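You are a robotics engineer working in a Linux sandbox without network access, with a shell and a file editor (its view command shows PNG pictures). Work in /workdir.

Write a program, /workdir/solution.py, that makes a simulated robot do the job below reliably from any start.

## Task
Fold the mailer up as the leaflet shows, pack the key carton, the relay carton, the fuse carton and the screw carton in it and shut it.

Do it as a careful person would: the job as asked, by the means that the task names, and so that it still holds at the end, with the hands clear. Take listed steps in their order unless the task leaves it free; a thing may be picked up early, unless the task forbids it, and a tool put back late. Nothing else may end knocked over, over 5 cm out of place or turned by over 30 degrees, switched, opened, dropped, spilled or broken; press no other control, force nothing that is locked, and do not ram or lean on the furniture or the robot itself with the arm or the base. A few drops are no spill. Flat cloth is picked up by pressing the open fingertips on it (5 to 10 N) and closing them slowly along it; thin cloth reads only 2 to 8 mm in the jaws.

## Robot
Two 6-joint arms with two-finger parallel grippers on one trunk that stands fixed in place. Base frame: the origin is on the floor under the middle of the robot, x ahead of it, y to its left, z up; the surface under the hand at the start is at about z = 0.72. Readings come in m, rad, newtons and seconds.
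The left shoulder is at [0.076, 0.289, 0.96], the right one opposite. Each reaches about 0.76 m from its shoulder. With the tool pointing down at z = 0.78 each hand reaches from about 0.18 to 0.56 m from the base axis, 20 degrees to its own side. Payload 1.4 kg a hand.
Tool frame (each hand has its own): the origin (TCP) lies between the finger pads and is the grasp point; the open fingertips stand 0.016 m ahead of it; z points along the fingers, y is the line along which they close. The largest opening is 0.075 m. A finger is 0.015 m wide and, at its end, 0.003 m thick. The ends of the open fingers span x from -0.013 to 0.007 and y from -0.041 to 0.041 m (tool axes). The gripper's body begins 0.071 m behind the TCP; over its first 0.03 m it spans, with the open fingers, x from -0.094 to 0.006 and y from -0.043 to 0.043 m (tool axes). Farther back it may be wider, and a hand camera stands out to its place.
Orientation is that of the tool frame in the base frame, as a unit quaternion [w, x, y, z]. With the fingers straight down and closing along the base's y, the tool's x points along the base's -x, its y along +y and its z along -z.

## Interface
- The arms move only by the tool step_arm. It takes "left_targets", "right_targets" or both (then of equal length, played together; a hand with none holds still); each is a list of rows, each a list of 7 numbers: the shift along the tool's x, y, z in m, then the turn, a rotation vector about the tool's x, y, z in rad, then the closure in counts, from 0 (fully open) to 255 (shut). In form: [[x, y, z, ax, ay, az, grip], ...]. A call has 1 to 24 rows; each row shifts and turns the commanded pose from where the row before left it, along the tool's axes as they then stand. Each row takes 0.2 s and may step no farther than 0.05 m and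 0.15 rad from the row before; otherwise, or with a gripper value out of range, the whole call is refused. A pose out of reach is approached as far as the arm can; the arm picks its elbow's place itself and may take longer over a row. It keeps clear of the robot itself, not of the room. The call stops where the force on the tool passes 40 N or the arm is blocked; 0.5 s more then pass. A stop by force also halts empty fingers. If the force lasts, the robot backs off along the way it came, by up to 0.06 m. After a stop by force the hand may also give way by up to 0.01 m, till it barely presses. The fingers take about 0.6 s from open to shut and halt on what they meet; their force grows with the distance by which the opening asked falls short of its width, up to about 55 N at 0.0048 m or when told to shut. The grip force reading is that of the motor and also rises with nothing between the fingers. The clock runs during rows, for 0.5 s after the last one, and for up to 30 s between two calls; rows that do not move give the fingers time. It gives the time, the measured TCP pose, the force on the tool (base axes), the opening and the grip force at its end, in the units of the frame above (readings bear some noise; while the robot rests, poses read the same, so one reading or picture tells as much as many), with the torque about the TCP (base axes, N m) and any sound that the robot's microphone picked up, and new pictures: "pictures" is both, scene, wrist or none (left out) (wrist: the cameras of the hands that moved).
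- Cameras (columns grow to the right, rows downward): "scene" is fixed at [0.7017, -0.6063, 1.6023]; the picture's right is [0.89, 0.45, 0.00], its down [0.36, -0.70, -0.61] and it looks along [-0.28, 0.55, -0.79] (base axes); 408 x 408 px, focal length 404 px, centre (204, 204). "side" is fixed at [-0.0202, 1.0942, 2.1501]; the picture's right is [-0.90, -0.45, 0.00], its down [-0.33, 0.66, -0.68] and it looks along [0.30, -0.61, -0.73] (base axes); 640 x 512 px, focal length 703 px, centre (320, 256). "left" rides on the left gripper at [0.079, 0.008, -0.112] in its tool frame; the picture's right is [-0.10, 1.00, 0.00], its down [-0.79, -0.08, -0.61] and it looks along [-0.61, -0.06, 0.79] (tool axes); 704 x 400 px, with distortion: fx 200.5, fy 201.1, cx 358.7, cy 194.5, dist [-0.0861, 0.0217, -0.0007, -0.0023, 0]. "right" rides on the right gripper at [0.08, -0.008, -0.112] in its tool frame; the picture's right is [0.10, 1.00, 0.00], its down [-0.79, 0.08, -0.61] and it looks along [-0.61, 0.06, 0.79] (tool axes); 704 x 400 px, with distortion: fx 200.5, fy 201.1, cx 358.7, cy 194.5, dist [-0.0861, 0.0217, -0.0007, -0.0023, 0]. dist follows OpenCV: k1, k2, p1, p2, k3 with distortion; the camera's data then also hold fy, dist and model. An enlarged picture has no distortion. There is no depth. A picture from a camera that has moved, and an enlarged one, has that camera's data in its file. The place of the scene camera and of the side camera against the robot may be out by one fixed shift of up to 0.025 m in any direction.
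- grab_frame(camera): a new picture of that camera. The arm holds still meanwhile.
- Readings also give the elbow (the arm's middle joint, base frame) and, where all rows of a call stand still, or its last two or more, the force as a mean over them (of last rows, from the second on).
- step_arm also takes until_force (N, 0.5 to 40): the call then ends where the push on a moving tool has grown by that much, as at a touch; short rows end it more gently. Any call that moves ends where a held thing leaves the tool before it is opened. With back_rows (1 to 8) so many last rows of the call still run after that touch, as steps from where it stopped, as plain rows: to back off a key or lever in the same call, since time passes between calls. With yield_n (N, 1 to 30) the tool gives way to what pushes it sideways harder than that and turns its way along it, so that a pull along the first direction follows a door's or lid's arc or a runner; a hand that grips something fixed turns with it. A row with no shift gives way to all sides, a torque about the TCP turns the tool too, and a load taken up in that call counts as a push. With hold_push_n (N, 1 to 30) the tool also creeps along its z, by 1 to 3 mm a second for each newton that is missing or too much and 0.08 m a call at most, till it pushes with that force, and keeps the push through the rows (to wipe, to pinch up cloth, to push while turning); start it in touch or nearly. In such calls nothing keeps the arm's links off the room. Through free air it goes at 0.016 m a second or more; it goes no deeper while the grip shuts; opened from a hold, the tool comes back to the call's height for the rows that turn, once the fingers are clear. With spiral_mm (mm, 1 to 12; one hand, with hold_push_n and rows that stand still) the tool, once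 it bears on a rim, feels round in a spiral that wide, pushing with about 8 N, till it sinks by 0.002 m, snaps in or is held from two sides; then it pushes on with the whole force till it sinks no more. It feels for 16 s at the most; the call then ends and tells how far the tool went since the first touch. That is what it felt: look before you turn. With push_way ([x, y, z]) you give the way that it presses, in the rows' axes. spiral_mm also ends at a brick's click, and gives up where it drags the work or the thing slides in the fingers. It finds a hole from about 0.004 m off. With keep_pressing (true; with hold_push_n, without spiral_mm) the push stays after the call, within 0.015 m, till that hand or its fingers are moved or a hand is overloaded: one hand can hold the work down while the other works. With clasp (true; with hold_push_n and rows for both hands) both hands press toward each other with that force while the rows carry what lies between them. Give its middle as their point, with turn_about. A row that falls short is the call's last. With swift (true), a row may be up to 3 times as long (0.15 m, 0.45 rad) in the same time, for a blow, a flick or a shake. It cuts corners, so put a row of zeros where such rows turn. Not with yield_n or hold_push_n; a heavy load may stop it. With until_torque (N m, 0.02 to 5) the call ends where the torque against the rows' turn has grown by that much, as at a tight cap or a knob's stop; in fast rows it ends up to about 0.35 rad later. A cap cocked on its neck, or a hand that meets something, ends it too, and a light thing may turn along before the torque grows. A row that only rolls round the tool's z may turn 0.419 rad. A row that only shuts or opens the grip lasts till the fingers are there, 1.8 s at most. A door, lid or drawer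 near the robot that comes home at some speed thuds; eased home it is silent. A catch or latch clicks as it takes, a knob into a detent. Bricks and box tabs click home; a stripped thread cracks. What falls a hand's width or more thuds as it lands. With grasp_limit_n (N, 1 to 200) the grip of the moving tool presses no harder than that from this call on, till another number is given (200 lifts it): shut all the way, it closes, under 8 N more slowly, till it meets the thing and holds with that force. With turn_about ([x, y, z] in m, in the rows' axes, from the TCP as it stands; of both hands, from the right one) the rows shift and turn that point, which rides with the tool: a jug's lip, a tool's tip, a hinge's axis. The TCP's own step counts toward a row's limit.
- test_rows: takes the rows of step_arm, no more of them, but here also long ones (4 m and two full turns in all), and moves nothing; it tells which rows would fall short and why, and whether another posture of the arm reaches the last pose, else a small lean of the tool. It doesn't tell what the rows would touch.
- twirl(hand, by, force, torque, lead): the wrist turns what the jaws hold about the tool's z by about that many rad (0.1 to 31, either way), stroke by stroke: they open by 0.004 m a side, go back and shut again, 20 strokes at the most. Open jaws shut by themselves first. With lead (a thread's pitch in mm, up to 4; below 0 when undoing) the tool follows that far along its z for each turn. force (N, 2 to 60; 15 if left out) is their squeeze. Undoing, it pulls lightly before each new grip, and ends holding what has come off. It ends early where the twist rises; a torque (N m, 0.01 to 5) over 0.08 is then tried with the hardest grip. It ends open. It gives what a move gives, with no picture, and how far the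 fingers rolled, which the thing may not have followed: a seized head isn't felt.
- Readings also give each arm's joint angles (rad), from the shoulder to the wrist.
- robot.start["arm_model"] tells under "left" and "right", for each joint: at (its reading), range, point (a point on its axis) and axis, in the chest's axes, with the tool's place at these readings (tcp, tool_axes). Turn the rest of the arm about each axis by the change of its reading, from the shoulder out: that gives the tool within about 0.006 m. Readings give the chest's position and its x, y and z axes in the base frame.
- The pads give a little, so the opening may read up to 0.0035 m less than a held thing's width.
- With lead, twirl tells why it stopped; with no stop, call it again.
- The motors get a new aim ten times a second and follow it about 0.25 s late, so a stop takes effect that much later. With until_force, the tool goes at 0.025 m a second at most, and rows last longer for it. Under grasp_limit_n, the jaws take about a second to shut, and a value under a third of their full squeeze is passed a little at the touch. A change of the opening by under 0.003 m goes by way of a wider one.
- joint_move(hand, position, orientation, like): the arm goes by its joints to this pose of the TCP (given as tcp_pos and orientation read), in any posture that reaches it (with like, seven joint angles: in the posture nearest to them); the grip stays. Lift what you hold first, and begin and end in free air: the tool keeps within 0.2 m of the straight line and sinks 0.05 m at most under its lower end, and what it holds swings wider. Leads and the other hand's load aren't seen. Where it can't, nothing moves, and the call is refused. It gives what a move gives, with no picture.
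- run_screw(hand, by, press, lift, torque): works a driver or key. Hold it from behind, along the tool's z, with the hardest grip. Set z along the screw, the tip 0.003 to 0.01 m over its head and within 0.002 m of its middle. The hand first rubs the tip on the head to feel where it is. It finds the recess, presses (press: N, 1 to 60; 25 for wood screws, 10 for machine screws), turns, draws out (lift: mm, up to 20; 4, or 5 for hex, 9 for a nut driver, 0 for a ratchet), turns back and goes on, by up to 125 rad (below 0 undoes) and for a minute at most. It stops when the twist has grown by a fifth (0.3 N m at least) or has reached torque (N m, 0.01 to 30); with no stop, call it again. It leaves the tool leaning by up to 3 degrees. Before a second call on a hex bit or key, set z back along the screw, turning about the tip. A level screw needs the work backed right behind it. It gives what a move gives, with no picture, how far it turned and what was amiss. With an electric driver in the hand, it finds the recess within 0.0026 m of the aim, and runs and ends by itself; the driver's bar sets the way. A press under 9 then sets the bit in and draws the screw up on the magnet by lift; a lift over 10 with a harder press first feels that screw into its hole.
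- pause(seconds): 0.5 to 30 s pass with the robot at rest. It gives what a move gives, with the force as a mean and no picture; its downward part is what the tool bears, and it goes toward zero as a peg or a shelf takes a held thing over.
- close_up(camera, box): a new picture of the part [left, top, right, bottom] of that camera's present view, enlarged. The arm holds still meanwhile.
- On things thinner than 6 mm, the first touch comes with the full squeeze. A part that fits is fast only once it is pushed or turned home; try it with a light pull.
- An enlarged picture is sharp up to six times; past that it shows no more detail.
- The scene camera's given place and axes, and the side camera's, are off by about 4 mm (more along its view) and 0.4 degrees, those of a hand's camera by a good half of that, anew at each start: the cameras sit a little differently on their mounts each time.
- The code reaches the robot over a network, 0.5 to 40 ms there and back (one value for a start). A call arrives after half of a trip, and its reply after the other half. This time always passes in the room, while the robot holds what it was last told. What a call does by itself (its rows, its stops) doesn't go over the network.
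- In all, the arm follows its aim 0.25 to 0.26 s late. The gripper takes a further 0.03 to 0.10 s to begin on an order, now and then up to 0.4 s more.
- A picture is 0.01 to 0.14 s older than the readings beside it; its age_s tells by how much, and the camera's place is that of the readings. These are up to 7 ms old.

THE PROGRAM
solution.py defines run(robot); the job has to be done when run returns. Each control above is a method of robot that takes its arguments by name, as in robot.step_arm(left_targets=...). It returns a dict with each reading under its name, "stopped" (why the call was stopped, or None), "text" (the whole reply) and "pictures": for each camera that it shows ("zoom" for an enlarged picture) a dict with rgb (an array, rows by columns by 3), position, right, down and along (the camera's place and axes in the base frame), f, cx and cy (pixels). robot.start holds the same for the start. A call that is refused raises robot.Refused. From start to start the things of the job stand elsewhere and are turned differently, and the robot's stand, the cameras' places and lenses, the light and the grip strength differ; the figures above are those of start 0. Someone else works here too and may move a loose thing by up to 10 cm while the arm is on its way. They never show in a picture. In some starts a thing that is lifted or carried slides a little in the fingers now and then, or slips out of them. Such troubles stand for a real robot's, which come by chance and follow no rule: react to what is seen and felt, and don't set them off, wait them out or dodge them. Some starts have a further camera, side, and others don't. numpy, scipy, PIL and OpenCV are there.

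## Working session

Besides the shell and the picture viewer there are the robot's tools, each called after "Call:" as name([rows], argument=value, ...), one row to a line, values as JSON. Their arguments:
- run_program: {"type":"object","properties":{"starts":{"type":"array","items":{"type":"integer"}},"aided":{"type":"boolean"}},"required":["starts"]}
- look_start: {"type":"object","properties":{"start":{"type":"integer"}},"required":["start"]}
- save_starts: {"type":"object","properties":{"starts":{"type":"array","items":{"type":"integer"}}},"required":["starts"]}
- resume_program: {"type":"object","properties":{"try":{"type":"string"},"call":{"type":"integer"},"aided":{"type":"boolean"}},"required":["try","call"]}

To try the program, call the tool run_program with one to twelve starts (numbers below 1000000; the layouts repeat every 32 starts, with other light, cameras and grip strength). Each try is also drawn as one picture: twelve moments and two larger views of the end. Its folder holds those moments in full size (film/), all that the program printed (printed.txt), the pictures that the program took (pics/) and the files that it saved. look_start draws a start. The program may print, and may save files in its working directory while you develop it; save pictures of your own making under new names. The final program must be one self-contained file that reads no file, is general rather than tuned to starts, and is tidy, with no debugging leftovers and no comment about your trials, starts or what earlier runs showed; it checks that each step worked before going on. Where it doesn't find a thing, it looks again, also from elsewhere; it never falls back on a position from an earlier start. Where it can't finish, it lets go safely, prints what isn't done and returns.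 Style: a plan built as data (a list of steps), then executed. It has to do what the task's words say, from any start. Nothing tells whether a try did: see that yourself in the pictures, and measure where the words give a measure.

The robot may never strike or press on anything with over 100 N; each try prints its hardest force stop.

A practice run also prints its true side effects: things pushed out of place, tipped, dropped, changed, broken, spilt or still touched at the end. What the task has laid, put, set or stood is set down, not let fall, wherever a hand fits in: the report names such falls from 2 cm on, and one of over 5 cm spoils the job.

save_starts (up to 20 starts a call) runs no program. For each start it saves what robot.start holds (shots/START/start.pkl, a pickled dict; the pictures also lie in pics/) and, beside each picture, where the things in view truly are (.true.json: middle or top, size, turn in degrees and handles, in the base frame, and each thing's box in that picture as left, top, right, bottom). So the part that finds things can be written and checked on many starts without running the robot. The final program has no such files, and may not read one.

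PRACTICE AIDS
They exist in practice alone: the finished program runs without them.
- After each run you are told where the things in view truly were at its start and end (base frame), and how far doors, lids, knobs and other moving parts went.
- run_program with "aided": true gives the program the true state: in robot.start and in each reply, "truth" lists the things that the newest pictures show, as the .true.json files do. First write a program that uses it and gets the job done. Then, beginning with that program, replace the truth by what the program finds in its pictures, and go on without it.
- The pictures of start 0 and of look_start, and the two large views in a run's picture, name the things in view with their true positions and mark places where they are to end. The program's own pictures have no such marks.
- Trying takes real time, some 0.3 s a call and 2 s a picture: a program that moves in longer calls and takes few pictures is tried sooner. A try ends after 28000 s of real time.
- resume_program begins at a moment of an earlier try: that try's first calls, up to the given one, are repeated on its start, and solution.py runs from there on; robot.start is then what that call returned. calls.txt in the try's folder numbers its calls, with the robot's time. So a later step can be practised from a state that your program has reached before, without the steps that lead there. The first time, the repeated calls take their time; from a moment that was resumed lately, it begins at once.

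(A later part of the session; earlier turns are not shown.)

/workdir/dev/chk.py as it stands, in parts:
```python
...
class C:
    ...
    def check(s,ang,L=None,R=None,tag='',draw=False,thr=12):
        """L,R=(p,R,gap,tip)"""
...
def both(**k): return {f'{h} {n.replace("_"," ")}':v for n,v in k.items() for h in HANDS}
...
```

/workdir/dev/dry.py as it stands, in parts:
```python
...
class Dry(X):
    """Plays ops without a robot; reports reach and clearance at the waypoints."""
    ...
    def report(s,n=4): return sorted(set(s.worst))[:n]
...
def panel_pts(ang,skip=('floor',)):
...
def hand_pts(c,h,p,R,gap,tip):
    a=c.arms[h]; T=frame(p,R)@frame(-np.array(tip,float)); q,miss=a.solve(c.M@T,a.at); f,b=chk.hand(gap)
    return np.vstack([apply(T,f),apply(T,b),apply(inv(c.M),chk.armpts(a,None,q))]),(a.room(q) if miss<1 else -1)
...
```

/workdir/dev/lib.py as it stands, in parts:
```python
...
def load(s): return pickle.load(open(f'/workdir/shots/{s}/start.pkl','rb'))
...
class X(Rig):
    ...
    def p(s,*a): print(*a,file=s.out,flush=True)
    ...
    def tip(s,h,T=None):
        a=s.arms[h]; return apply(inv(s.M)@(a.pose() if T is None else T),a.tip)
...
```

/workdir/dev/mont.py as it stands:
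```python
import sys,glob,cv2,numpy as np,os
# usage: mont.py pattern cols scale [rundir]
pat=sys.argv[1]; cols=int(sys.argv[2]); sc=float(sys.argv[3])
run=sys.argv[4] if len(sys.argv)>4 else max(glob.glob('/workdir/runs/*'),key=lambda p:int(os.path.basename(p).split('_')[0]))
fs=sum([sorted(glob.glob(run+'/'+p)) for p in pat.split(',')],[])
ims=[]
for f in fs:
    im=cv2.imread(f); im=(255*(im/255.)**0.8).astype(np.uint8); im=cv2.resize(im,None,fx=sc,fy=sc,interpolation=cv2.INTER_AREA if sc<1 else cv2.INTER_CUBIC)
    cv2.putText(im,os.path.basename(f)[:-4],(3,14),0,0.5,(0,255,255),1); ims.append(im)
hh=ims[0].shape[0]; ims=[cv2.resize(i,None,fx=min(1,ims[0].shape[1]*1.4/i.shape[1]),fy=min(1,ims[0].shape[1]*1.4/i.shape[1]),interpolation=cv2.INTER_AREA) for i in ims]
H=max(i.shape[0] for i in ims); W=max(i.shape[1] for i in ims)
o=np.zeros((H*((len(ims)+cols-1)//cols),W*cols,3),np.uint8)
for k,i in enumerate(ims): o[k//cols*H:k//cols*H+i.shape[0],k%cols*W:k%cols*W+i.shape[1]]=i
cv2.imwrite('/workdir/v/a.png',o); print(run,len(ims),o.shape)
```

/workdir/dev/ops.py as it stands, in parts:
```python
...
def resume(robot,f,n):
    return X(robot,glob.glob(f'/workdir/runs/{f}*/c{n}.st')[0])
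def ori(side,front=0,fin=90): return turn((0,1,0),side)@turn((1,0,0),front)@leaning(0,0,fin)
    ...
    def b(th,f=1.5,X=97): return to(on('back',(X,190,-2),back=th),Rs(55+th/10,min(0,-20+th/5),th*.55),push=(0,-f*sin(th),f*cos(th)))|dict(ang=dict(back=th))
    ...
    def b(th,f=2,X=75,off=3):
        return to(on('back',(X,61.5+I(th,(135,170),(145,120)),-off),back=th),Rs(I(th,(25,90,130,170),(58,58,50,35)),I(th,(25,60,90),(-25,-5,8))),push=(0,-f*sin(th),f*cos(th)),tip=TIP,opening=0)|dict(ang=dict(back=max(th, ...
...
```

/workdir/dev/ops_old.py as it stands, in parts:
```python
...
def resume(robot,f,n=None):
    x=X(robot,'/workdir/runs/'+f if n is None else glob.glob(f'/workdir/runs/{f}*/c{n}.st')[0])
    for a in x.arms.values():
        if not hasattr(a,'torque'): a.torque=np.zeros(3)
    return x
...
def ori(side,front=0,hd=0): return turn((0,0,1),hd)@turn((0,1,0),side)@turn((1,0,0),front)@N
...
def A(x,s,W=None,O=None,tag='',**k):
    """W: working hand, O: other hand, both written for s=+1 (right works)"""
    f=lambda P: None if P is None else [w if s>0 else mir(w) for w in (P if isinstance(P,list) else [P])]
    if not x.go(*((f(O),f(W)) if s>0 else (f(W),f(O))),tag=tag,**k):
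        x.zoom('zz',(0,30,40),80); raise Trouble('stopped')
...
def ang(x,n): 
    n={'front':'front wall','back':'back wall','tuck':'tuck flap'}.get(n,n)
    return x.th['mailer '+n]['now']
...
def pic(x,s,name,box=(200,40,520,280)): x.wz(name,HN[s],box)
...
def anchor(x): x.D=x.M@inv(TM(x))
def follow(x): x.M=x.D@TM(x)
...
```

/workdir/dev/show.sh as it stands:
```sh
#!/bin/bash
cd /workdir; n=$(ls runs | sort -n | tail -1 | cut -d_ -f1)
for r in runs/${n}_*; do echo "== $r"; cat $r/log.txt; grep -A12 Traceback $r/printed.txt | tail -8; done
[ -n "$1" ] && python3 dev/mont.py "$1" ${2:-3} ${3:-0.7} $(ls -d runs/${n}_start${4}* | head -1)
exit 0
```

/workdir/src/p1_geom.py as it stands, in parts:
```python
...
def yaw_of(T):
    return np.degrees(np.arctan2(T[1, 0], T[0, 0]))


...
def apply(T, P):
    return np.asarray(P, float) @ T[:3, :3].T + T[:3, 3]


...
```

Call:
resume_program(try="041_start28", call=181, aided=true)

```text
start 28: the program crashed; ended at 335 s after 3 calls; force stops 0; side effects: kit box right side is still touched; kit box right inner is still touched; kit box lid is still touched; picture: runs/052_start28/film.png
truly, at the start (base frame, m): mailer middle [0.373, -0.12, 0.721], turned -91.0 degrees; key carton middle [0.305, 0.154, 0.728], turned -101.0 degrees; mailer inside top [0.377, -0.12, 0.723], turned -91.0 degrees; relay carton middle [0.5, 0.094, 0.73], turned -6.0 degrees; fuse carton middle [0.466, -0.332, 0.728], turned -17.0 degrees; screw carton middle [0.334, -0.416, 0.728], turned -169.0 degrees; mailer left front ear middle [0.283, 0.009, 0.721], turned to -0.0 degrees (shut 90.0, open 0.0); mailer left outer wall middle [0.375, 0.015, 0.721], turned to 0.0 degrees (shut 90.0, open 0.0); mailer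 left wall top middle [0.376, 0.05, 0.721], turned to 0.0 degrees (shut 90.0, open 0.0); mailer right front ear middle [0.28, -0.246, 0.721], turned to -0.0 degrees (shut 90.0, open 0.0); mailer front wall middle [0.28, -0.119, 0.721], turned to 0.0 degrees (shut 90.0, open 0.0); mailer right outer wall middle [0.371, -0.255, 0.721], turned to 0.0 degrees (shut 90.0, open 0.0); mailer left inner wall middle [0.376, 0.084, 0.721], turned to 0.0 degrees (shut 90.0, open 0.0); mailer right wall top middle [0.371, -0.29, 0.721], turned to 0.0 degrees (shut 90.0, open 0.0); mailer right inner wall middle [0.37, -0.324, 0.721], turned to 0.0 degrees (shut 90.0, open 0.0); mailer right back ear middle [0.463, -0.249, 0.721], turned to 0.0 degrees (shut 90.0, open 0.0)
truly, at the end (base frame, m): mailer middle [0.376, -0.121, 0.721], turned -94.0 degrees; key carton middle [0.305, 0.154, 0.728], turned -101.0 degrees; mailer inside top [0.38, -0.121, 0.723], turned -94.0 degrees; relay carton middle [0.5, 0.094, 0.73], turned -6.0 degrees; fuse carton middle [0.466, -0.332, 0.728], turned -17.0 degrees; screw carton middle [0.334, -0.416, 0.728], turned -169.0 degrees; mailer right front ear middle [0.332, -0.218, 0.755], turned to 90.0 degrees (shut 90.0, open 0.0); mailer right outer wall middle [0.37, -0.224, 0.753], turned to 90.4 degrees (shut 90.0, open 0.0); mailer right inner wall middle [0.37, -0.218, 0.757], turned to 119.5 degrees (shut 90.0, open 0.0); mailer right wall top middle [0.37, -0.22, 0.786], turned to 60.0 degrees (shut 90.0, open 0.0); mailer right back ear middle [0.404, -0.223, 0.752], turned to 90.0 degrees (shut 90.0, open 0.0); mailer lid middle [0.441, -0.125, 0.844], turned to -4.0 degrees (shut 90.0, open 0.0); mailer back wall middle [0.438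, -0.125, 0.753], turned to 90.2 degrees (shut 90.0, open 0.0); mailer front wall middle [0.311, -0.117, 0.752], turned to 82.2 degrees (shut 90.0, open 0.0); mailer right lid wing middle [0.429, -0.239, 0.846], turned to 12.2 degrees (shut 90.0, open 0.0); mailer tuck flap middle [0.448, -0.126, 0.932], turned to -1.0 degrees (shut 90.0, open 0.0)
truly, parts that move: mailer left front ear turns from 90 (shut) to 0 (open) degrees: -0 at the start, -0 to -0 on the way, -0 at the end; mailer left outer wall turns from 90 (shut) to 0 (open) degrees: 0 at the start, 0 to 0 on the way, 0 at the end; mailer left wall top turns from 90 (shut) to 0 (open) degrees: 0 at the start, 0 to 0 on the way, 0 at the end; mailer right front ear turns from 90 (shut) to 0 (open) degrees: -0 at the start, -0 to 90 on the way, 90 at the end; mailer front wall turns from 90 (shut) to 0 (open) degrees: 0 at the start, 0 to 82.2 on the way, 82.2 at the end; mailer right outer wall turns from 90 (shut) to 0 (open) degrees: 0 at the start, 0 to 90.4 on the way, 90.4 at the end; mailer left inner wall turns from 90 (shut) to 0 (open) degrees: 0 at the start, 0 to 0 on the way, 0 at the end; mailer right wall top turns from 90 (shut) to 0 (open) degrees: 0 at the start, 0 to 60 on the way, 60 at the end
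Traceback (most recent call last):
  File "solution.py", line 9, in run
    A(x,s,[P(p[2]-3,f*.6),P(p[2]-5,f)],speed=2,tag='slide',wait=3); pic(x,s,f'z{lim}',(300,90,420,230))
    ~^^^^^^^^^^^^^^^^^^^^^^^^^^^^^^^^^^^^^^^^^^^^^^^^^^^^^^^^^^^^^
  File "/workdir/dev/ops_old.py", line 42, in A
    x.zoom('zz',(0,30,40),80); raise Trouble('stopped')
                               ^^^^^^^^^^^^^^^^^^^^^^^^
lib.Trouble: stopped
```

```bash
cd /workdir; dev/show.sh 'z*.png' 2 1
```

```text
== runs/052_start28
[ 95.  -12.   18.6]
#182 limit R[97,-14,25] e[2,-2,6] F[1,-3,9] gap8.6 
#183 slide R[96,-13,16] e[0,0,0] F[0,0,14] gap9.0  | right hand out of reach, approached as far as the arm can: row 4 (row 4: the arm would meet the robot's body; short by 0.008 m and 0.017 rad)
    zz B=90 F=82 lid=-4 rbe=90 rfe=90 riw=120 rlw=12 row=90 rwt=60 tuck=-1 M[-4,-1,1],-0,0
  File "solution.py", line 9, in run
    A(x,s,[P(p[2]-3,f*.6),P(p[2]-5,f)],speed=2,tag='slide',wait=3); pic(x,s,f'z{lim}',(300,90,420,230))
    ~^^^^^^^^^^^^^^^^^^^^^^^^^^^^^^^^^^^^^^^^^^^^^^^^^^^^^^^^^^^^^
  File "/workdir/dev/ops_old.py", line 42, in A
    x.zoom('zz',(0,30,40),80); raise Trouble('stopped')
                               ^^^^^^^^^^^^^^^^^^^^^^^^
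lib.Trouble: stopped
runs/052_start28 1 (408, 816, 3)
```

```bash
cd /workdir; cat > solution.py <<'E'
import sys; sys.path.insert(0,'/workdir/dev')
from ops_old import *
def run(robot):
    x=resume(robot,'041',181); s=1
    anchor(x); p=x.tip('right')
    A(x,s,to(p+(0,40,0)),tag='shift',speed=10,wait=2); pic(x,s,'z0',(300,90,420,230)); follow(x); p=x.tip('right')
    def P(z,f,**k): return to((p[0],p[1],z),push=(0,0,-f),**k)
    for lim,f in((12,18),(20,30)):
        A(x,s,P(p[2],0),tag='limit',wait=2,grasp_limit_n=lim)
        A(x,s,[P(p[2]-3,f*.6),P(p[2]-5,f)],speed=2,tag='slide',wait=3); pic(x,s,f'z{lim}',(300,90,420,230))
        p[2]=x.tip('right')[2]
E
```

```text
(no output)
```

Call:
resume_program(try="041_start28", call=181, aided=true)

```text
start 28: the program crashed; ended at 341 s after 8 calls; force stops 0; side effects: kit box right side is still touched; kit box right inner is still touched; picture: runs/053_start28/film.png
truly, at the start (base frame, m): mailer middle [0.373, -0.12, 0.721], turned -91.0 degrees; key carton middle [0.305, 0.154, 0.728], turned -101.0 degrees; mailer inside top [0.377, -0.12, 0.723], turned -91.0 degrees; relay carton middle [0.5, 0.094, 0.73], turned -6.0 degrees; fuse carton middle [0.466, -0.332, 0.728], turned -17.0 degrees; screw carton middle [0.334, -0.416, 0.728], turned -169.0 degrees; mailer left front ear middle [0.283, 0.009, 0.721], turned to -0.0 degrees (shut 90.0, open 0.0); mailer left outer wall middle [0.375, 0.015, 0.721], turned to 0.0 degrees (shut 90.0, open 0.0); mailer left wall top middle [0.376, 0.05, 0.721], turned to 0.0 degrees (shut 90.0, open 0.0); mailer right front ear middle [0.28, -0.246, 0.721], turned to -0.0 degrees (shut 90.0, open 0.0); mailer front wall middle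 [0.28, -0.119, 0.721], turned to 0.0 degrees (shut 90.0, open 0.0); mailer right outer wall middle [0.371, -0.255, 0.721], turned to 0.0 degrees (shut 90.0, open 0.0); mailer left inner wall middle [0.376, 0.084, 0.721], turned to 0.0 degrees (shut 90.0, open 0.0); mailer right wall top middle [0.371, -0.29, 0.721], turned to 0.0 degrees (shut 90.0, open 0.0); mailer right inner wall middle [0.37, -0.324, 0.721], turned to 0.0 degrees (shut 90.0, open 0.0); mailer right back ear middle [0.463, -0.249, 0.721], turned to 0.0 degrees (shut 90.0, open 0.0)
truly, at the end (base frame, m): mailer middle [0.41, -0.124, 0.722], turned -93.0 degrees; key carton middle [0.305, 0.154, 0.728], turned -101.0 degrees; mailer inside top [0.414, -0.124, 0.723], turned -93.0 degrees; relay carton middle [0.502, 0.095, 0.73], turned -3.0 degrees; fuse carton middle [0.466, -0.332, 0.728], turned -17.0 degrees; screw carton middle [0.334, -0.416, 0.728], turned -169.0 degrees; mailer right front ear middle [0.367, -0.222, 0.755], turned to 90.0 degrees (shut 90.0, open 0.0); mailer right inner wall middle [0.406, -0.22, 0.757], turned to 118.7 degrees (shut 90.0, open 0.0); mailer right outer wall middle [0.405, -0.227, 0.753], turned to 90.4 degrees (shut 90.0, open 0.0); mailer right wall top middle [0.406, -0.223, 0.786], turned to 60.9 degrees (shut 90.0, open 0.0); mailer right back ear middle [0.439, -0.225, 0.752], turned to 89.9 degrees (shut 90.0, open 0.0); mailer front wall middle [0.344, -0.121, 0.753], turned to 82.4 degrees (shut 90.0, open 0.0); mailer lid middle [0.473, -0.126, 0.845], turned to -1.7 degrees (shut 90.0, open 0.0); mailer right lid wing middle [0.463, -0.241, 0.845], turned to 11.4 degrees (shut 90.0, open 0.0); mailer back wall middle [0.471, -0.126, 0.753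], turned to 90.2 degrees (shut 90.0, open 0.0); mailer tuck flap middle [0.476, -0.127, 0.932], turned to -1.0 degrees (shut 90.0, open 0.0)
truly, parts that move: mailer left front ear turns from 90 (shut) to 0 (open) degrees: -0 at the start, -0 to 85.6 on the way, 85.6 at the end; mailer left outer wall turns from 90 (shut) to 0 (open) degrees: 0 at the start, 0 to 0 on the way, 0 at the end; mailer left wall top turns from 90 (shut) to 0 (open) degrees: 0 at the start, 0 to 0 on the way, 0 at the end; mailer right front ear turns from 90 (shut) to 0 (open) degrees: -0 at the start, -0 to 90 on the way, 90 at the end; mailer front wall turns from 90 (shut) to 0 (open) degrees: 0 at the start, 0 to 82.4 on the way, 82.4 at the end; mailer right outer wall turns from 90 (shut) to 0 (open) degrees: 0 at the start, 0 to 90.4 on the way, 90.4 at the end; mailer left inner wall turns from 90 (shut) to 0 (open) degrees: 0 at the start, 0 to 0 on the way, 0 at the end; mailer right wall top turns from 90 (shut) to 0 (open) degrees: 0 at the start, 0 to 60.9 on the way, 60.9 at the end
Traceback (most recent call last):
  File "solution.py", line 10, in run
    A(x,s,[P(p[2]-3,f*.6),P(p[2]-5,f)],speed=2,tag='slide',wait=3); pic(x,s,f'z{lim}',(300,90,420,230))
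    ~^^^^^^^^^^^^^^^^^^^^^^^^^^^^^^^^^^^^^^^^^^^^^^^^^^^^^^^^^^^^^
  File "/workdir/dev/ops_old.py", line 42, in A
    x.zoom('zz',(0,30,40),80); raise Trouble('stopped')
                               ^^^^^^^^^^^^^^^^^^^^^^^^
lib.Trouble: stopped
```

```bash
cd /workdir; dev/show.sh 'z*.png' 3 1
```

```text
== runs/053_start28
#182 shift R[99,23,25] e[1,-4,0] F[0,-3,3] gap8.0 
    z0 B=90 F=82 lfe=86 lid=-3 rfe=90 riw=122 rlw=8 row=90 rwt=57 tuck=-1 M[-5,34,2],2,0
#184 limit R[99,-16,25] e[0,-1,0] F[0,2,-1] gap8.6 
#185 slide R[98,-19,22] e[-1,-5,1] F[0,-1,21] gap8.6 
    z12 B=90 F=82 lfe=86 lid=-2 rfe=90 riw=119 rlw=10 row=90 rwt=60 tuck=-1 M[-3,-1,1],-0,0
#187 limit R[99,-16,24] e[0,-2,3] F[0,-1,0] gap8.5 
#188 slide R[98,-20,18] e[0,0,0] F[0,-2,30] gap8.5  | right hand out of reach, approached as far as the arm can: row 7 (row 7: the arm would meet the robot's body; short by 0.009 m and 0.035 rad)
    zz B=90 F=82 lid=-2 rbe=90 rfe=90 riw=119 rlw=11 row=90 rwt=61 tuck=-1 M[-3,-1,2],-1,0
  File "solution.py", line 10, in run
    A(x,s,[P(p[2]-3,f*.6),P(p[2]-5,f)],speed=2,tag='slide',wait=3); pic(x,s,f'z{lim}',(300,90,420,230))
    ~^^^^^^^^^^^^^^^^^^^^^^^^^^^^^^^^^^^^^^^^^^^^^^^^^^^^^^^^^^^^^
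  File "/workdir/dev/ops_old.py", line 42, in A
    x.zoom('zz',(0,30,40),80); raise Trouble('stopped')
                               ^^^^^^^^^^^^^^^^^^^^^^^^
lib.Trouble: stopped
runs/053_start28 3 (408, 2112, 3)
```

View /workdir/v/a.png

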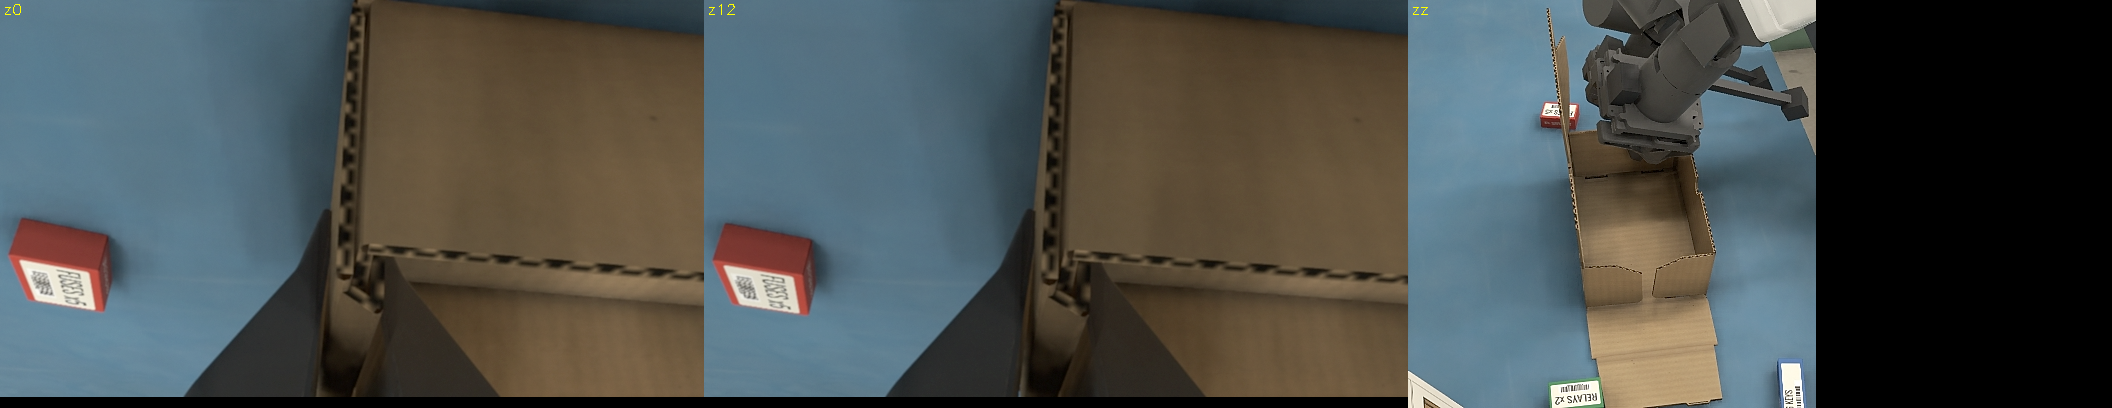

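```bash
cd /workdir; cat > dev/t10.py <<'E'
import sys; sys.path.insert(0,'/workdir/dev')
from dry import *
c=chk.C(409,-124,-92); a=dict(front=84,back=90,lid=-2); a.update(chk.both(front_ear=88,back_ear=90)); a.update({'right outer':90,'right top':58,'right inner':122,'right wing':10})
Rr=((98,-17,24),ori(0,28),8.6,(1,0,16))
HR=cKDTree(hand_pts(c,'right',*Rr)[0]); card=cKDTree(panel_pts(a)); rng=np.random.default_rng(0); res=[]
lo=np.array([-55,-70,-20,-30.]); hi=np.array([52,0,50,210.])
def ev(v):
    p=np.array((96,v[0],70)); R=ori(*v[1:]); P,room=hand_pts(c,'left',p,R,0,TIP); far=np.linalg.norm(P-p,axis=1)>20
    dc=card.query(P[far][::2],distance_upper_bound=60)[0].min(); dh=HR.query(P[::2],distance_upper_bound=90)[0].min()
    return min(dc+5,dh,room*100-5),round(dc),round(dh),round(room,2)
for i in range(700):
    v=rng.uniform(lo,hi) if i<300 else np.clip(res[rng.integers(5)][1]+rng.normal(size=4)*(4,4,4,10),lo,hi)
    res.append((ev(v),v)); res.sort(key=lambda r:-r[0][0])
for r in res[:4]: print(np.round(r[0],2),np.round(r[1]))
E
python3 dev/t10.py
cat > solution.py <<'E'
import sys; sys.path.insert(0,'/workdir/dev')
from ops_old import *
def run(robot):
    x=resume(robot,'053',184); s=1; p=x.tip('right')
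    def P(z,f,y=0,**k): return to((p[0],p[1],z),push=(0,-y,-f),**k)
    A(x,s,P(p[2],10),[to((-10,-85,110),ori(-10,0,-30),opening=0,tip=TIP),to((10,-85,45),speed=15),to((10,-72,45),speed=4)],tag='front',wait=1)
    for y,f in((-68,2),(-66,4),(-65,6),(-65,8)):
        A(x,s,P(p[2],10,f),to((10,y,45),push=(0,f,0),speed=4),tag='front',wait=2); pic(x,s,f'z{f}',(300,90,420,230))
        if ang(x,'front')>86: break
    A(x,s,P(p[2],10),[to((10,-85,45),speed=5),to((-30,-85,100))],tag='off',wait=2); pic(x,s,'za',(300,90,420,230))
    A(x,s,[P(p[2]-3,22)],speed=2,tag='slide',wait=3); pic(x,s,'zb',(300,90,420,230))
    A(x,s,[P(p[2]-3,22)],speed=2,tag='slide',wait=6,grasp_limit_n=5); pic(x,s,'zc',(300,90,420,230))
E
```

```text
[ 6.36  1.   17.    0.58] [ 33. -67.   0.  75.]
[ 6.32  1.   18.    0.73] [ 32. -67.   4.  52.]
[ 6.26  1.   18.    0.84] [ 32. -70.   8.  70.]
[ 6.25  1.   18.    0.68] [ 34. -68.   3.  68.]
```

Call:
resume_program(try="053_start28", call=184, aided=true)

```text
start 28: the program crashed; ended at 337 s after 2 calls; force stops 0; side effects: kit box right side is still touched; kit box right inner is still touched; picture: runs/054_start28/film.png
truly, at the start (base frame, m): mailer middle [0.373, -0.12, 0.721], turned -91.0 degrees; key carton middle [0.305, 0.154, 0.728], turned -101.0 degrees; mailer inside top [0.377, -0.12, 0.723], turned -91.0 degrees; relay carton middle [0.5, 0.094, 0.73], turned -6.0 degrees; fuse carton middle [0.466, -0.332, 0.728], turned -17.0 degrees; screw carton middle [0.334, -0.416, 0.728], turned -169.0 degrees; mailer left front ear middle [0.283, 0.009, 0.721], turned to -0.0 degrees (shut 90.0, open 0.0); mailer left outer wall middle [0.375, 0.015, 0.721], turned to 0.0 degrees (shut 90.0, open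 0.0); mailer left wall top middle [0.376, 0.05, 0.721], turned to 0.0 degrees (shut 90.0, open 0.0); mailer right front ear middle [0.28, -0.246, 0.721], turned to -0.0 degrees (shut 90.0, open 0.0); mailer front wall middle [0.28, -0.119, 0.721], turned to 0.0 degrees (shut 90.0, open 0.0); mailer right outer wall middle [0.371, -0.255, 0.721], turned to 0.0 degrees (shut 90.0, open 0.0); mailer left inner wall middle [0.376, 0.084, 0.721], turned to 0.0 degrees (shut 90.0, open 0.0); mailer right wall top middle [0.371, -0.29, 0.721], turned to 0.0 degrees (shut 90.0, open 0.0); mailer right inner wall middle [0.37, -0.324, 0.721], turned to 0.0 degrees (shut 90.0, open 0.0); mailer right back ear middle [0.463, -0.249, 0.721], turned to 0.0 degrees (shut 90.0, open 0.0)
truly, at the end (base frame, m): mailer middle [0.409, -0.124, 0.723], turned -93.0 degrees; key carton middle [0.305, 0.154, 0.728], turned -101.0 degrees; mailer inside top [0.413, -0.124, 0.724], turned -93.0 degrees; relay carton middle [0.502, 0.095, 0.73], turned -3.0 degrees; fuse carton middle [0.466, -0.332, 0.728], turned -17.0 degrees; screw carton middle [0.334, -0.416, 0.728], turned -169.0 degrees; mailer right front ear middle [0.366, -0.223, 0.755], turned to 90.0 degrees (shut 90.0, open 0.0); mailer right inner wall middle [0.405, -0.221, 0.757], turned to 119.7 degrees (shut 90.0, open 0.0); mailer right outer wall middle [0.404, -0.227, 0.753], turned to 90.4 degrees (shut 90.0, open 0.0); mailer right wall top middle [0.404, -0.225, 0.786], turned to 59.9 degrees (shut 90.0, open 0.0); mailer right back ear middle [0.438, -0.226, 0.752], turned to 90.0 degrees (shut 90.0, open 0.0); mailer front wall middle [0.343, -0.121, 0.754], turned to 82.2 degrees (shut 90.0, open 0.0); mailer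 right lid wing middle [0.463, -0.243, 0.845], turned to 9.8 degrees (shut 90.0, open 0.0); mailer back wall middle [0.47, -0.127, 0.754], turned to 90.3 degrees (shut 90.0, open 0.0); mailer lid middle [0.472, -0.128, 0.846], turned to -2.0 degrees (shut 90.0, open 0.0); mailer left front ear middle [0.375, -0.021, 0.758], turned to 85.6 degrees (shut 90.0, open 0.0)
truly, parts that move: mailer left front ear turns from 90 (shut) to 0 (open) degrees: -0 at the start, -0 to 85.6 on the way, 85.6 at the end; mailer left outer wall turns from 90 (shut) to 0 (open) degrees: 0 at the start, 0 to 0 on the way, 0 at the end; mailer left wall top turns from 90 (shut) to 0 (open) degrees: 0 at the start, 0 to 0 on the way, 0 at the end; mailer right front ear turns from 90 (shut) to 0 (open) degrees: -0 at the start, -0 to 90 on the way, 90 at the end; mailer front wall turns from 90 (shut) to 0 (open) degrees: 0 at the start, 0 to 82.2 on the way, 82.2 at the end; mailer right outer wall turns from 90 (shut) to 0 (open) degrees: 0 at the start, 0 to 90.4 on the way, 90.4 at the end; mailer left inner wall turns from 90 (shut) to 0 (open) degrees: 0 at the start, 0 to 0 on the way, 0 at the end; mailer right wall top turns from 90 (shut) to 0 (open) degrees: 0 at the start, 0 to 59.9 on the way, 59.9 at the end
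Traceback (most recent call last):
  File "solution.py", line 6, in run
    A(x,s,P(p[2],10),[to((-10,-85,110),ori(-10,0,-30),opening=0,tip=TIP),to((10,-85,45),speed=15),to((10,-72,45),speed=4)],tag='front',wait=1)
    ~^^^^^^^^^^^^^^^^^^^^^^^^^^^^^^^^^^^^^^^^^^^^^^^^^^^^^^^^^^^^^^^^^^^^^^^^^^^^^^^^^^^^^^^^^^^^^^^^^^^^^^^^^^^^^^^^^^^^^^^^^^^^^^^^^^^^^^^^^
  File "/workdir/dev/ops_old.py", line 42, in A
    x.zoom('zz',(0,30,40),80); raise Trouble('stopped')
                               ^^^^^^^^^^^^^^^^^^^^^^^^
lib.Trouble: stopped
```

```bash
cd /workdir; dev/show.sh 'z*.png' 3 .7
```

```text
== runs/054_start28
#185 front L[8,-74,94] e[0,0,0] F[1,1,0] R[98,-16,25] e[0,0,0] F[-2,1,12] gap8.8  | left hand out of reach, approached as far as the arm can: row 10 (row 10: the arm would meet the other arm; short by 0.007 m and 0.0 rad) the left forearm leant on something, up to 8 N
    zz B=90 F=82 lfe=86 lid=-2 rbe=90 rfe=90 riw=120 rlw=10 row=90 rwt=60 M[-3,-2,3],-1,1
  File "solution.py", line 6, in run
    A(x,s,P(p[2],10),[to((-10,-85,110),ori(-10,0,-30),opening=0,tip=TIP),to((10,-85,45),speed=15),to((10,-72,45),speed=4)],tag='front',wait=1)
    ~^^^^^^^^^^^^^^^^^^^^^^^^^^^^^^^^^^^^^^^^^^^^^^^^^^^^^^^^^^^^^^^^^^^^^^^^^^^^^^^^^^^^^^^^^^^^^^^^^^^^^^^^^^^^^^^^^^^^^^^^^^^^^^^^^^^^^^^^^
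  File "/workdir/dev/ops_old.py", line 42, in A
    x.zoom('zz',(0,30,40),80); raise Trouble('stopped')
                               ^^^^^^^^^^^^^^^^^^^^^^^^
lib.Trouble: stopped
runs/054_start28 1 (286, 858, 3)
```

```bash
cd /workdir; cat > dev/t10.py <<'E'
import sys; sys.path.insert(0,'/workdir/dev')
from dry import *
c=chk.C(409,-124,-92); a=dict(front=84,back=90,lid=-2); a.update(chk.both(front_ear=88,back_ear=90)); a.update({'right outer':90,'right top':58,'right inner':122,'right wing':10})
Rr=((98,-17,24),ori(0,28),8.6,(1,0,16))
for p,R in(((-30,-68,45),ori(-25,10,90)),((-20,-68,45),ori(-30,15,100)),((-40,-68,45),ori(-20,10,120))):
    c.check(a,(p,R,0,TIP),Rr)
E
python3 dev/t10.py
cat > solution.py <<'E'
import sys; sys.path.insert(0,'/workdir/dev')
from ops import *
def run(robot):
    x=resume(robot,'053',184); s=1; p=x.tip('right')
    def P(z,f,y=0,**k): return to((p[0],p[1],z),push=(0,-y,-f),**k)
    A(x,s,P(p[2],10),[to((-30,-90,110),ori(-25,10,170),opening=0,tip=TIP),to((-30,-90,45),speed=15),to((-30,-76,45),speed=4)],tag='front',wait=1)
    for y,f in((-72,2),(-69,4),(-67,6),(-67,8)):
        A(x,s,P(p[2],12,f),to((-30,y,45),push=(0,f,0),speed=4),tag='front',wait=2); pic(x,s,f'z{f}',(300,90,420,230))
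        if ang(x,'front')>86: break
    A(x,s,P(p[2],10),[to((-30,-85,45),speed=5),to((-60,-85,100))],tag='off',wait=2); pic(x,s,'za',(300,90,420,230))
    A(x,s,[P(p[2]-3,22)],speed=2,tag='slide',wait=3); pic(x,s,'zb',(300,90,420,230))
    A(x,s,[P(p[2]-3,22)],speed=2,tag='slide',wait=6,grasp_limit_n=5); pic(x,s,'zc',(300,90,420,230))
E
```

```text
 | L room 1.21 f:F=-1 | R room 0.67 f:rfe=-1 f:ro=-0 f:rt=-1 f:ri=2 | hands=81
 | L room 0.98 f:F=-1 | R room 0.67 f:rfe=-1 f:ro=-0 f:rt=-1 f:ri=2 | hands=80
 | L room 0.72 f:F=-1 | R room 0.67 f:rfe=-1 f:ro=-0 f:rt=-1 f:ri=2 | hands=85
```

Call:
resume_program(try="053_start28", call=184, aided=true)

```text
start 28: the program crashed; ended at 337 s after 2 calls; force stops 0; side effects: kit box right side is still touched; kit box right inner is still touched; picture: runs/055_start28/film.png
truly, at the start (base frame, m): mailer middle [0.373, -0.12, 0.721], turned -91.0 degrees; key carton middle [0.305, 0.154, 0.728], turned -101.0 degrees; mailer inside top [0.377, -0.12, 0.723], turned -91.0 degrees; relay carton middle [0.5, 0.094, 0.73], turned -6.0 degrees; fuse carton middle [0.466, -0.332, 0.728], turned -17.0 degrees; screw carton middle [0.334, -0.416, 0.728], turned -169.0 degrees; mailer left front ear middle [0.283, 0.009, 0.721], turned to -0.0 degrees (shut 90.0, open 0.0); mailer left outer wall middle [0.375, 0.015, 0.721], turned to 0.0 degrees (shut 90.0, open 0.0); mailer left wall top middle [0.376, 0.05, 0.721], turned to 0.0 degrees (shut 90.0, open 0.0); mailer right front ear middle [0.28, -0.246, 0.721], turned to -0.0 degrees (shut 90.0, open 0.0); mailer front wall middle [0.28, -0.119, 0.721], turned to 0.0 degrees (shut 90.0, open 0.0); mailer right outer wall middle [0.371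, -0.255, 0.721], turned to 0.0 degrees (shut 90.0, open 0.0); mailer left inner wall middle [0.376, 0.084, 0.721], turned to 0.0 degrees (shut 90.0, open 0.0); mailer right wall top middle [0.371, -0.29, 0.721], turned to 0.0 degrees (shut 90.0, open 0.0); mailer right inner wall middle [0.37, -0.324, 0.721], turned to 0.0 degrees (shut 90.0, open 0.0); mailer right back ear middle [0.463, -0.249, 0.721], turned to 0.0 degrees (shut 90.0, open 0.0)
truly, at the end (base frame, m): mailer middle [0.41, -0.124, 0.722], turned -93.0 degrees; key carton middle [0.305, 0.154, 0.728], turned -101.0 degrees; mailer inside top [0.414, -0.124, 0.723], turned -93.0 degrees; relay carton middle [0.502, 0.095, 0.73], turned -3.0 degrees; fuse carton middle [0.466, -0.332, 0.728], turned -17.0 degrees; screw carton middle [0.334, -0.416, 0.728], turned -169.0 degrees; mailer right front ear middle [0.367, -0.222, 0.755], turned to 90.0 degrees (shut 90.0, open 0.0); mailer right inner wall middle [0.405, -0.221, 0.757], turned to 120.0 degrees (shut 90.0, open 0.0); mailer right outer wall middle [0.405, -0.227, 0.753], turned to 90.4 degrees (shut 90.0, open 0.0); mailer right wall top middle [0.405, -0.224, 0.786], turned to 59.6 degrees (shut 90.0, open 0.0); mailer right back ear middle [0.439, -0.225, 0.752], turned to 90.0 degrees (shut 90.0, open 0.0); mailer front wall middle [0.344, -0.121, 0.753], turned to 82.2 degrees (shut 90.0, open 0.0); mailer right lid wing middle [0.463, -0.242, 0.845], turned to 9.7 degrees (shut 90.0, open 0.0); mailer left front ear middle [0.376, -0.02, 0.756], turned to 85.6 degrees (shut 90.0, open 0.0); mailer back wall middle [0.471, -0.127, 0.754], turned to 90.3 degrees (shut 90.0, open 0.0); mailer lid middle [0.472, -0.127, 0.845], turned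 to -2.0 degrees (shut 90.0, open 0.0)
truly, parts that move: mailer left front ear turns from 90 (shut) to 0 (open) degrees: -0 at the start, -0 to 85.6 on the way, 85.6 at the end; mailer left outer wall turns from 90 (shut) to 0 (open) degrees: 0 at the start, 0 to 0 on the way, 0 at the end; mailer left wall top turns from 90 (shut) to 0 (open) degrees: 0 at the start, 0 to 0 on the way, 0 at the end; mailer right front ear turns from 90 (shut) to 0 (open) degrees: -0 at the start, -0 to 90 on the way, 90 at the end; mailer front wall turns from 90 (shut) to 0 (open) degrees: 0 at the start, 0 to 82.2 on the way, 82.2 at the end; mailer right outer wall turns from 90 (shut) to 0 (open) degrees: 0 at the start, 0 to 90.4 on the way, 90.4 at the end; mailer left inner wall turns from 90 (shut) to 0 (open) degrees: 0 at the start, 0 to 0 on the way, 0 at the end; mailer right wall top turns from 90 (shut) to 0 (open) degrees: 0 at the start, 0 to 59.6 on the way, 59.6 at the end
Traceback (most recent call last):
  File "solution.py", line 6, in run
    A(x,s,P(p[2],10),[to((-30,-90,110),ori(-25,10,170),opening=0,tip=TIP),to((-30,-90,45),speed=15),to((-30,-76,45),speed=4)],tag='front',wait=1)
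    ~^^^^^^^^^^^^^^^^^^^^^^^^^^^^^^^^^^^^^^^^^^^^^^^^^^^^^^^^^^^^^^^^^^^^^^^^^^^^^^^^^^^^^^^^^^^^^^^^^^^^^^^^^^^^^^^^^^^^^^^^^^^^^^^^^^^^^^^^^^^^
  File "/workdir/dev/ops.py", line 19, in A
    x.zoom('zz',(0,30,40),80); raise Trouble('stopped')
                               ^^^^^^^^^^^^^^^^^^^^^^^^
lib.Trouble: stopped
```

```bash
cd /workdir; dev/show.sh 'z*.png' 3 .7
```

```text
== runs/055_start28
#185 front L[-20,-76,106] e[0,0,0] F[1,1,-1] !!room[0.83 0.53 1.88 0.31 1.45 2.05] R[98,-16,25] e[0,0,0] F[-1,2,6] gap8.8  | left hand out of reach, approached as far as the arm can: row 10 (row 10: joint 6 at its end (1 is at the shoulder); short by 0.005 m and 0.087 rad)
    zz B=90 F=82 lfe=86 lid=-2 rbe=90 rfe=90 riw=120 rlw=10 row=90 rwt=60 M[-3,-1,2],-1,0
  File "solution.py", line 6, in run
    A(x,s,P(p[2],10),[to((-30,-90,110),ori(-25,10,170),opening=0,tip=TIP),to((-30,-90,45),speed=15),to((-30,-76,45),speed=4)],tag='front',wait=1)
    ~^^^^^^^^^^^^^^^^^^^^^^^^^^^^^^^^^^^^^^^^^^^^^^^^^^^^^^^^^^^^^^^^^^^^^^^^^^^^^^^^^^^^^^^^^^^^^^^^^^^^^^^^^^^^^^^^^^^^^^^^^^^^^^^^^^^^^^^^^^^^
  File "/workdir/dev/ops.py", line 19, in A
    x.zoom('zz',(0,30,40),80); raise Trouble('stopped')
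                               ^^^^^^^^^^^^^^^^^^^^^^^^
lib.Trouble: stopped
runs/055_start28 1 (286, 858, 3)
```

```bash
cd /workdir; cat > dev/pre.py <<'E'
"""Plays solution.py's moves offline from its resume state."""
import sys; sys.path.insert(0,'/workdir/dev')
import dry, ops, runpy
from dry import *
def key(n):
    n=n[7:]; return {'front wall':'front','back wall':'back','tuck flap':'tuck'}.get(n) or n.replace(' wall top',' top').replace(' wall','').replace('lid wing','wing')
last=[]
def fake(robot,f,n):
    st=pickle.load(open(glob.glob(f'/workdir/runs/{f}*/c{n}.st')[0],'rb')); M=st['M']
    d=Dry(M[0,3],M[1,3],yaw_of(M),st['start'],full='-q' not in sys.argv,ang={key(k):v['now'] for k,v in st['th'].items() if 'now' in v}); d.th=st['th']; d.flat=st.get('flat',NAMES); d.D=np.eye(4)
    for h,a in st['arms'].items():
        T=inv(M)@a.aim; d.st[h]=dict(p=apply(T,a.tip),R=T[:3,:3],tip=np.array(a.tip,float),opening=a.opening); b=d.arms[h]; b.aim=d.M@T; b.tip=a.tip; b.gap=a.gap
    last.append(d); return d
Dry.tip=lambda s,h,T=None: s.st[h]['p'].copy()
Dry.call=lambda s,*a,**k: dict(text='',stopped=None)
ops.resume=fake; ops.anchor=lambda x:None
runpy.run_path('/workdir/solution.py')['run'](None)
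print(last[0].report(5))
E
sed -i 's/ori(-25,10,170)/ori(-25,10,90)/' solution.py; python3 dev/pre.py | cut -c1-150 | awk 'NR%3==1'
```

```text
front.0 | L room 1.12 | R room 0.68 f:rfe=-0 f:ro=0 f:rt=-1 f:ri=-1 | hands=82
front.0 | L room 1.20 f:F=-1 | R room 0.68 f:rfe=-0 f:ro=0 f:rt=-1 f:ri=-1 | hands=81
front.0 | L room 1.21 f:F=-1 | R room 0.68 f:rfe=-0 f:ro=0 f:rt=-1 f:ri=-1 | hands=81
slide.0 | L room 1.18 | R room 0.68 f:rfe=-0 f:ro=0 f:rt=-1 f:ri=-1 | hands=112
```

Call:
resume_program(try="053_start28", call=184, aided=true)

```text
start 28: the program crashed; ended at 342 s after 7 calls; force stops 0; side effects: kit box right side is still touched; kit box right inner is still touched; kit box front is still touched; picture: runs/056_start28/film.png
truly, at the start (base frame, m): mailer middle [0.373, -0.12, 0.721], turned -91.0 degrees; key carton middle [0.305, 0.154, 0.728], turned -101.0 degrees; mailer inside top [0.377, -0.12, 0.723], turned -91.0 degrees; relay carton middle [0.5, 0.094, 0.73], turned -6.0 degrees; fuse carton middle [0.466, -0.332, 0.728], turned -17.0 degrees; screw carton middle [0.334, -0.416, 0.728], turned -169.0 degrees; mailer left front ear middle [0.283, 0.009, 0.721], turned to -0.0 degrees (shut 90.0, open 0.0); mailer left outer wall middle [0.375, 0.015, 0.721], turned to 0.0 degrees (shut 90.0, open 0.0); mailer left wall top middle [0.376, 0.05, 0.721], turned to 0.0 degrees (shut 90.0, open 0.0); mailer right front ear middle [0.28, -0.246, 0.721], turned to -0.0 degrees (shut 90.0, open 0.0); mailer front wall middle [0.28, -0.119, 0.721], turned to 0.0 degrees (shut 90.0, open 0.0); mailer right outer wall middle [0.371, -0.255, 0.721], turned to 0.0 degrees (shut 90.0, open 0.0); mailer left inner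 wall middle [0.376, 0.084, 0.721], turned to 0.0 degrees (shut 90.0, open 0.0); mailer right wall top middle [0.371, -0.29, 0.721], turned to 0.0 degrees (shut 90.0, open 0.0); mailer right inner wall middle [0.37, -0.324, 0.721], turned to 0.0 degrees (shut 90.0, open 0.0); mailer right back ear middle [0.463, -0.249, 0.721], turned to 0.0 degrees (shut 90.0, open 0.0)
truly, at the end (base frame, m): mailer middle [0.421, -0.128, 0.724], turned -97.0 degrees; key carton middle [0.305, 0.154, 0.728], turned -101.0 degrees; mailer inside top [0.424, -0.128, 0.725], turned -97.0 degrees; relay carton middle [0.541, 0.082, 0.73], turned -6.0 degrees; fuse carton middle [0.466, -0.332, 0.728], turned -17.0 degrees; screw carton middle [0.334, -0.416, 0.728], turned -169.0 degrees; mailer right front ear middle [0.371, -0.223, 0.757], turned to 90.0 degrees (shut 90.0, open 0.0); mailer right inner wall middle [0.409, -0.224, 0.758], turned to 119.4 degrees (shut 90.0, open 0.0); mailer right outer wall middle [0.408, -0.23, 0.755], turned to 90.4 degrees (shut 90.0, open 0.0); mailer right wall top middle [0.409, -0.227, 0.788], turned to 60.2 degrees (shut 90.0, open 0.0); mailer right back ear middle [0.442, -0.231, 0.753], turned to 90.0 degrees (shut 90.0, open 0.0); mailer front wall middle [0.356, -0.12, 0.755], turned to 82.5 degrees (shut 90.0, open 0.0); mailer left front ear middle [0.395, -0.022, 0.758], turned to 85.5 degrees (shut 90.0, open 0.0); mailer right lid wing middle [0.465, -0.25, 0.847], turned to 11.0 degrees (shut 90.0, open 0.0); mailer back wall middle [0.482, -0.135, 0.755], turned to 90.1 degrees (shut 90.0, open 0.0); mailer left back ear middle [0.466, -0.032, 0.754], turned to 89.1 degrees (shut 90.0, open 0.0)
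truly, parts that move: mailer left front ear turns from 90 (shut) to 0 (open) degrees: -0 at the start, -0 to 85.6 on the way, 85.5 at the end; mailer left outer wall turns from 90 (shut) to 0 (open) degrees: 0 at the start, 0 to 0.4 on the way, 0 at the end; mailer left wall top turns from 90 (shut) to 0 (open) degrees: 0 at the start, 0 to 0 on the way, 0 at the end; mailer right front ear turns from 90 (shut) to 0 (open) degrees: -0 at the start, -0 to 90 on the way, 90 at the end; mailer front wall turns from 90 (shut) to 0 (open) degrees: 0 at the start, 0 to 82.5 on the way, 82.5 at the end; mailer right outer wall turns from 90 (shut) to 0 (open) degrees: 0 at the start, 0 to 90.4 on the way, 90.4 at the end; mailer left inner wall turns from 90 (shut) to 0 (open) degrees: 0 at the start, 0 to 0 on the way, 0 at the end; mailer right wall top turns from 90 (shut) to 0 (open) degrees: 0 at the start, 0 to 60.2 on the way, 60.2 at the end
Traceback (most recent call last):
  File "solution.py", line 8, in run
    A(x,s,P(p[2],12,f),to((-30,y,45),push=(0,f,0),speed=4),tag='front',wait=2); pic(x,s,f'z{f}',(300,90,420,230))
    ~^^^^^^^^^^^^^^^^^^^^^^^^^^^^^^^^^^^^^^^^^^^^^^^^^^^^^^^^^^^^^^^^^^^^^^^^^
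  File "/workdir/dev/ops.py", line 19, in A
    x.zoom('zz',(0,30,40),80); raise Trouble('stopped')
                               ^^^^^^^^^^^^^^^^^^^^^^^^
lib.Trouble: stopped
```

```bash
cd /workdir; dev/show.sh 'z*.png' 3 .7
```

```text
== runs/056_start28
#185 front L[-33,-90,47] e[-3,-14,2] F[-3,-4,3] R[99,-19,24] e[0,-3,-2] F[-2,3,4] gap8.8 
#186 front L[-34,-89,46] e[-4,-17,1] F[-3,-7,3] R[97,-16,25] e[-2,0,0] F[-2,5,8] gap8.8 
    z2 B=90 F=82 lbe=89 lfe=86 rfe=90 riw=120 rlw=10 row=90 rwt=60 M[-2,0,1],-1,0
#188 front L[-35,-82,46] e[-5,-13,1] F[-3,-8,3] R[98,-19,24] e[-1,-4,-1] F[0,6,6] gap8.9 
    z4 B=90 F=82 lbe=89 lfe=86 rfe=90 riw=120 rlw=11 row=90 rwt=60 M[0,4,1],-4,0
#190 front L[-38,-79,46] e[0,0,0] F[-1,-1,0] R[99,-14,26] e[0,0,0] F[1,1,0] gap9.0 STOP row 3 (right hand): the arm was blocked; the commanded pose is now the measured
    zz B=90 F=82 lbe=89 lfe=86 rbe=90 rfe=90 riw=119 rlw=11 row=90 rwt=60 M[0,10,4],-5,1
  File "solution.py", line 8, in run
    A(x,s,P(p[2],12,f),to((-30,y,45),push=(0,f,0),speed=4),tag='front',wait=2); pic(x,s,f'z{f}',(300,90,420,230))
    ~^^^^^^^^^^^^^^^^^^^^^^^^^^^^^^^^^^^^^^^^^^^^^^^^^^^^^^^^^^^^^^^^^^^^^^^^^
  File "/workdir/dev/ops.py", line 19, in A
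    x.zoom('zz',(0,30,40),80); raise Trouble('stopped')
                               ^^^^^^^^^^^^^^^^^^^^^^^^
lib.Trouble: stopped
runs/056_start28 3 (286, 1479, 3)
```

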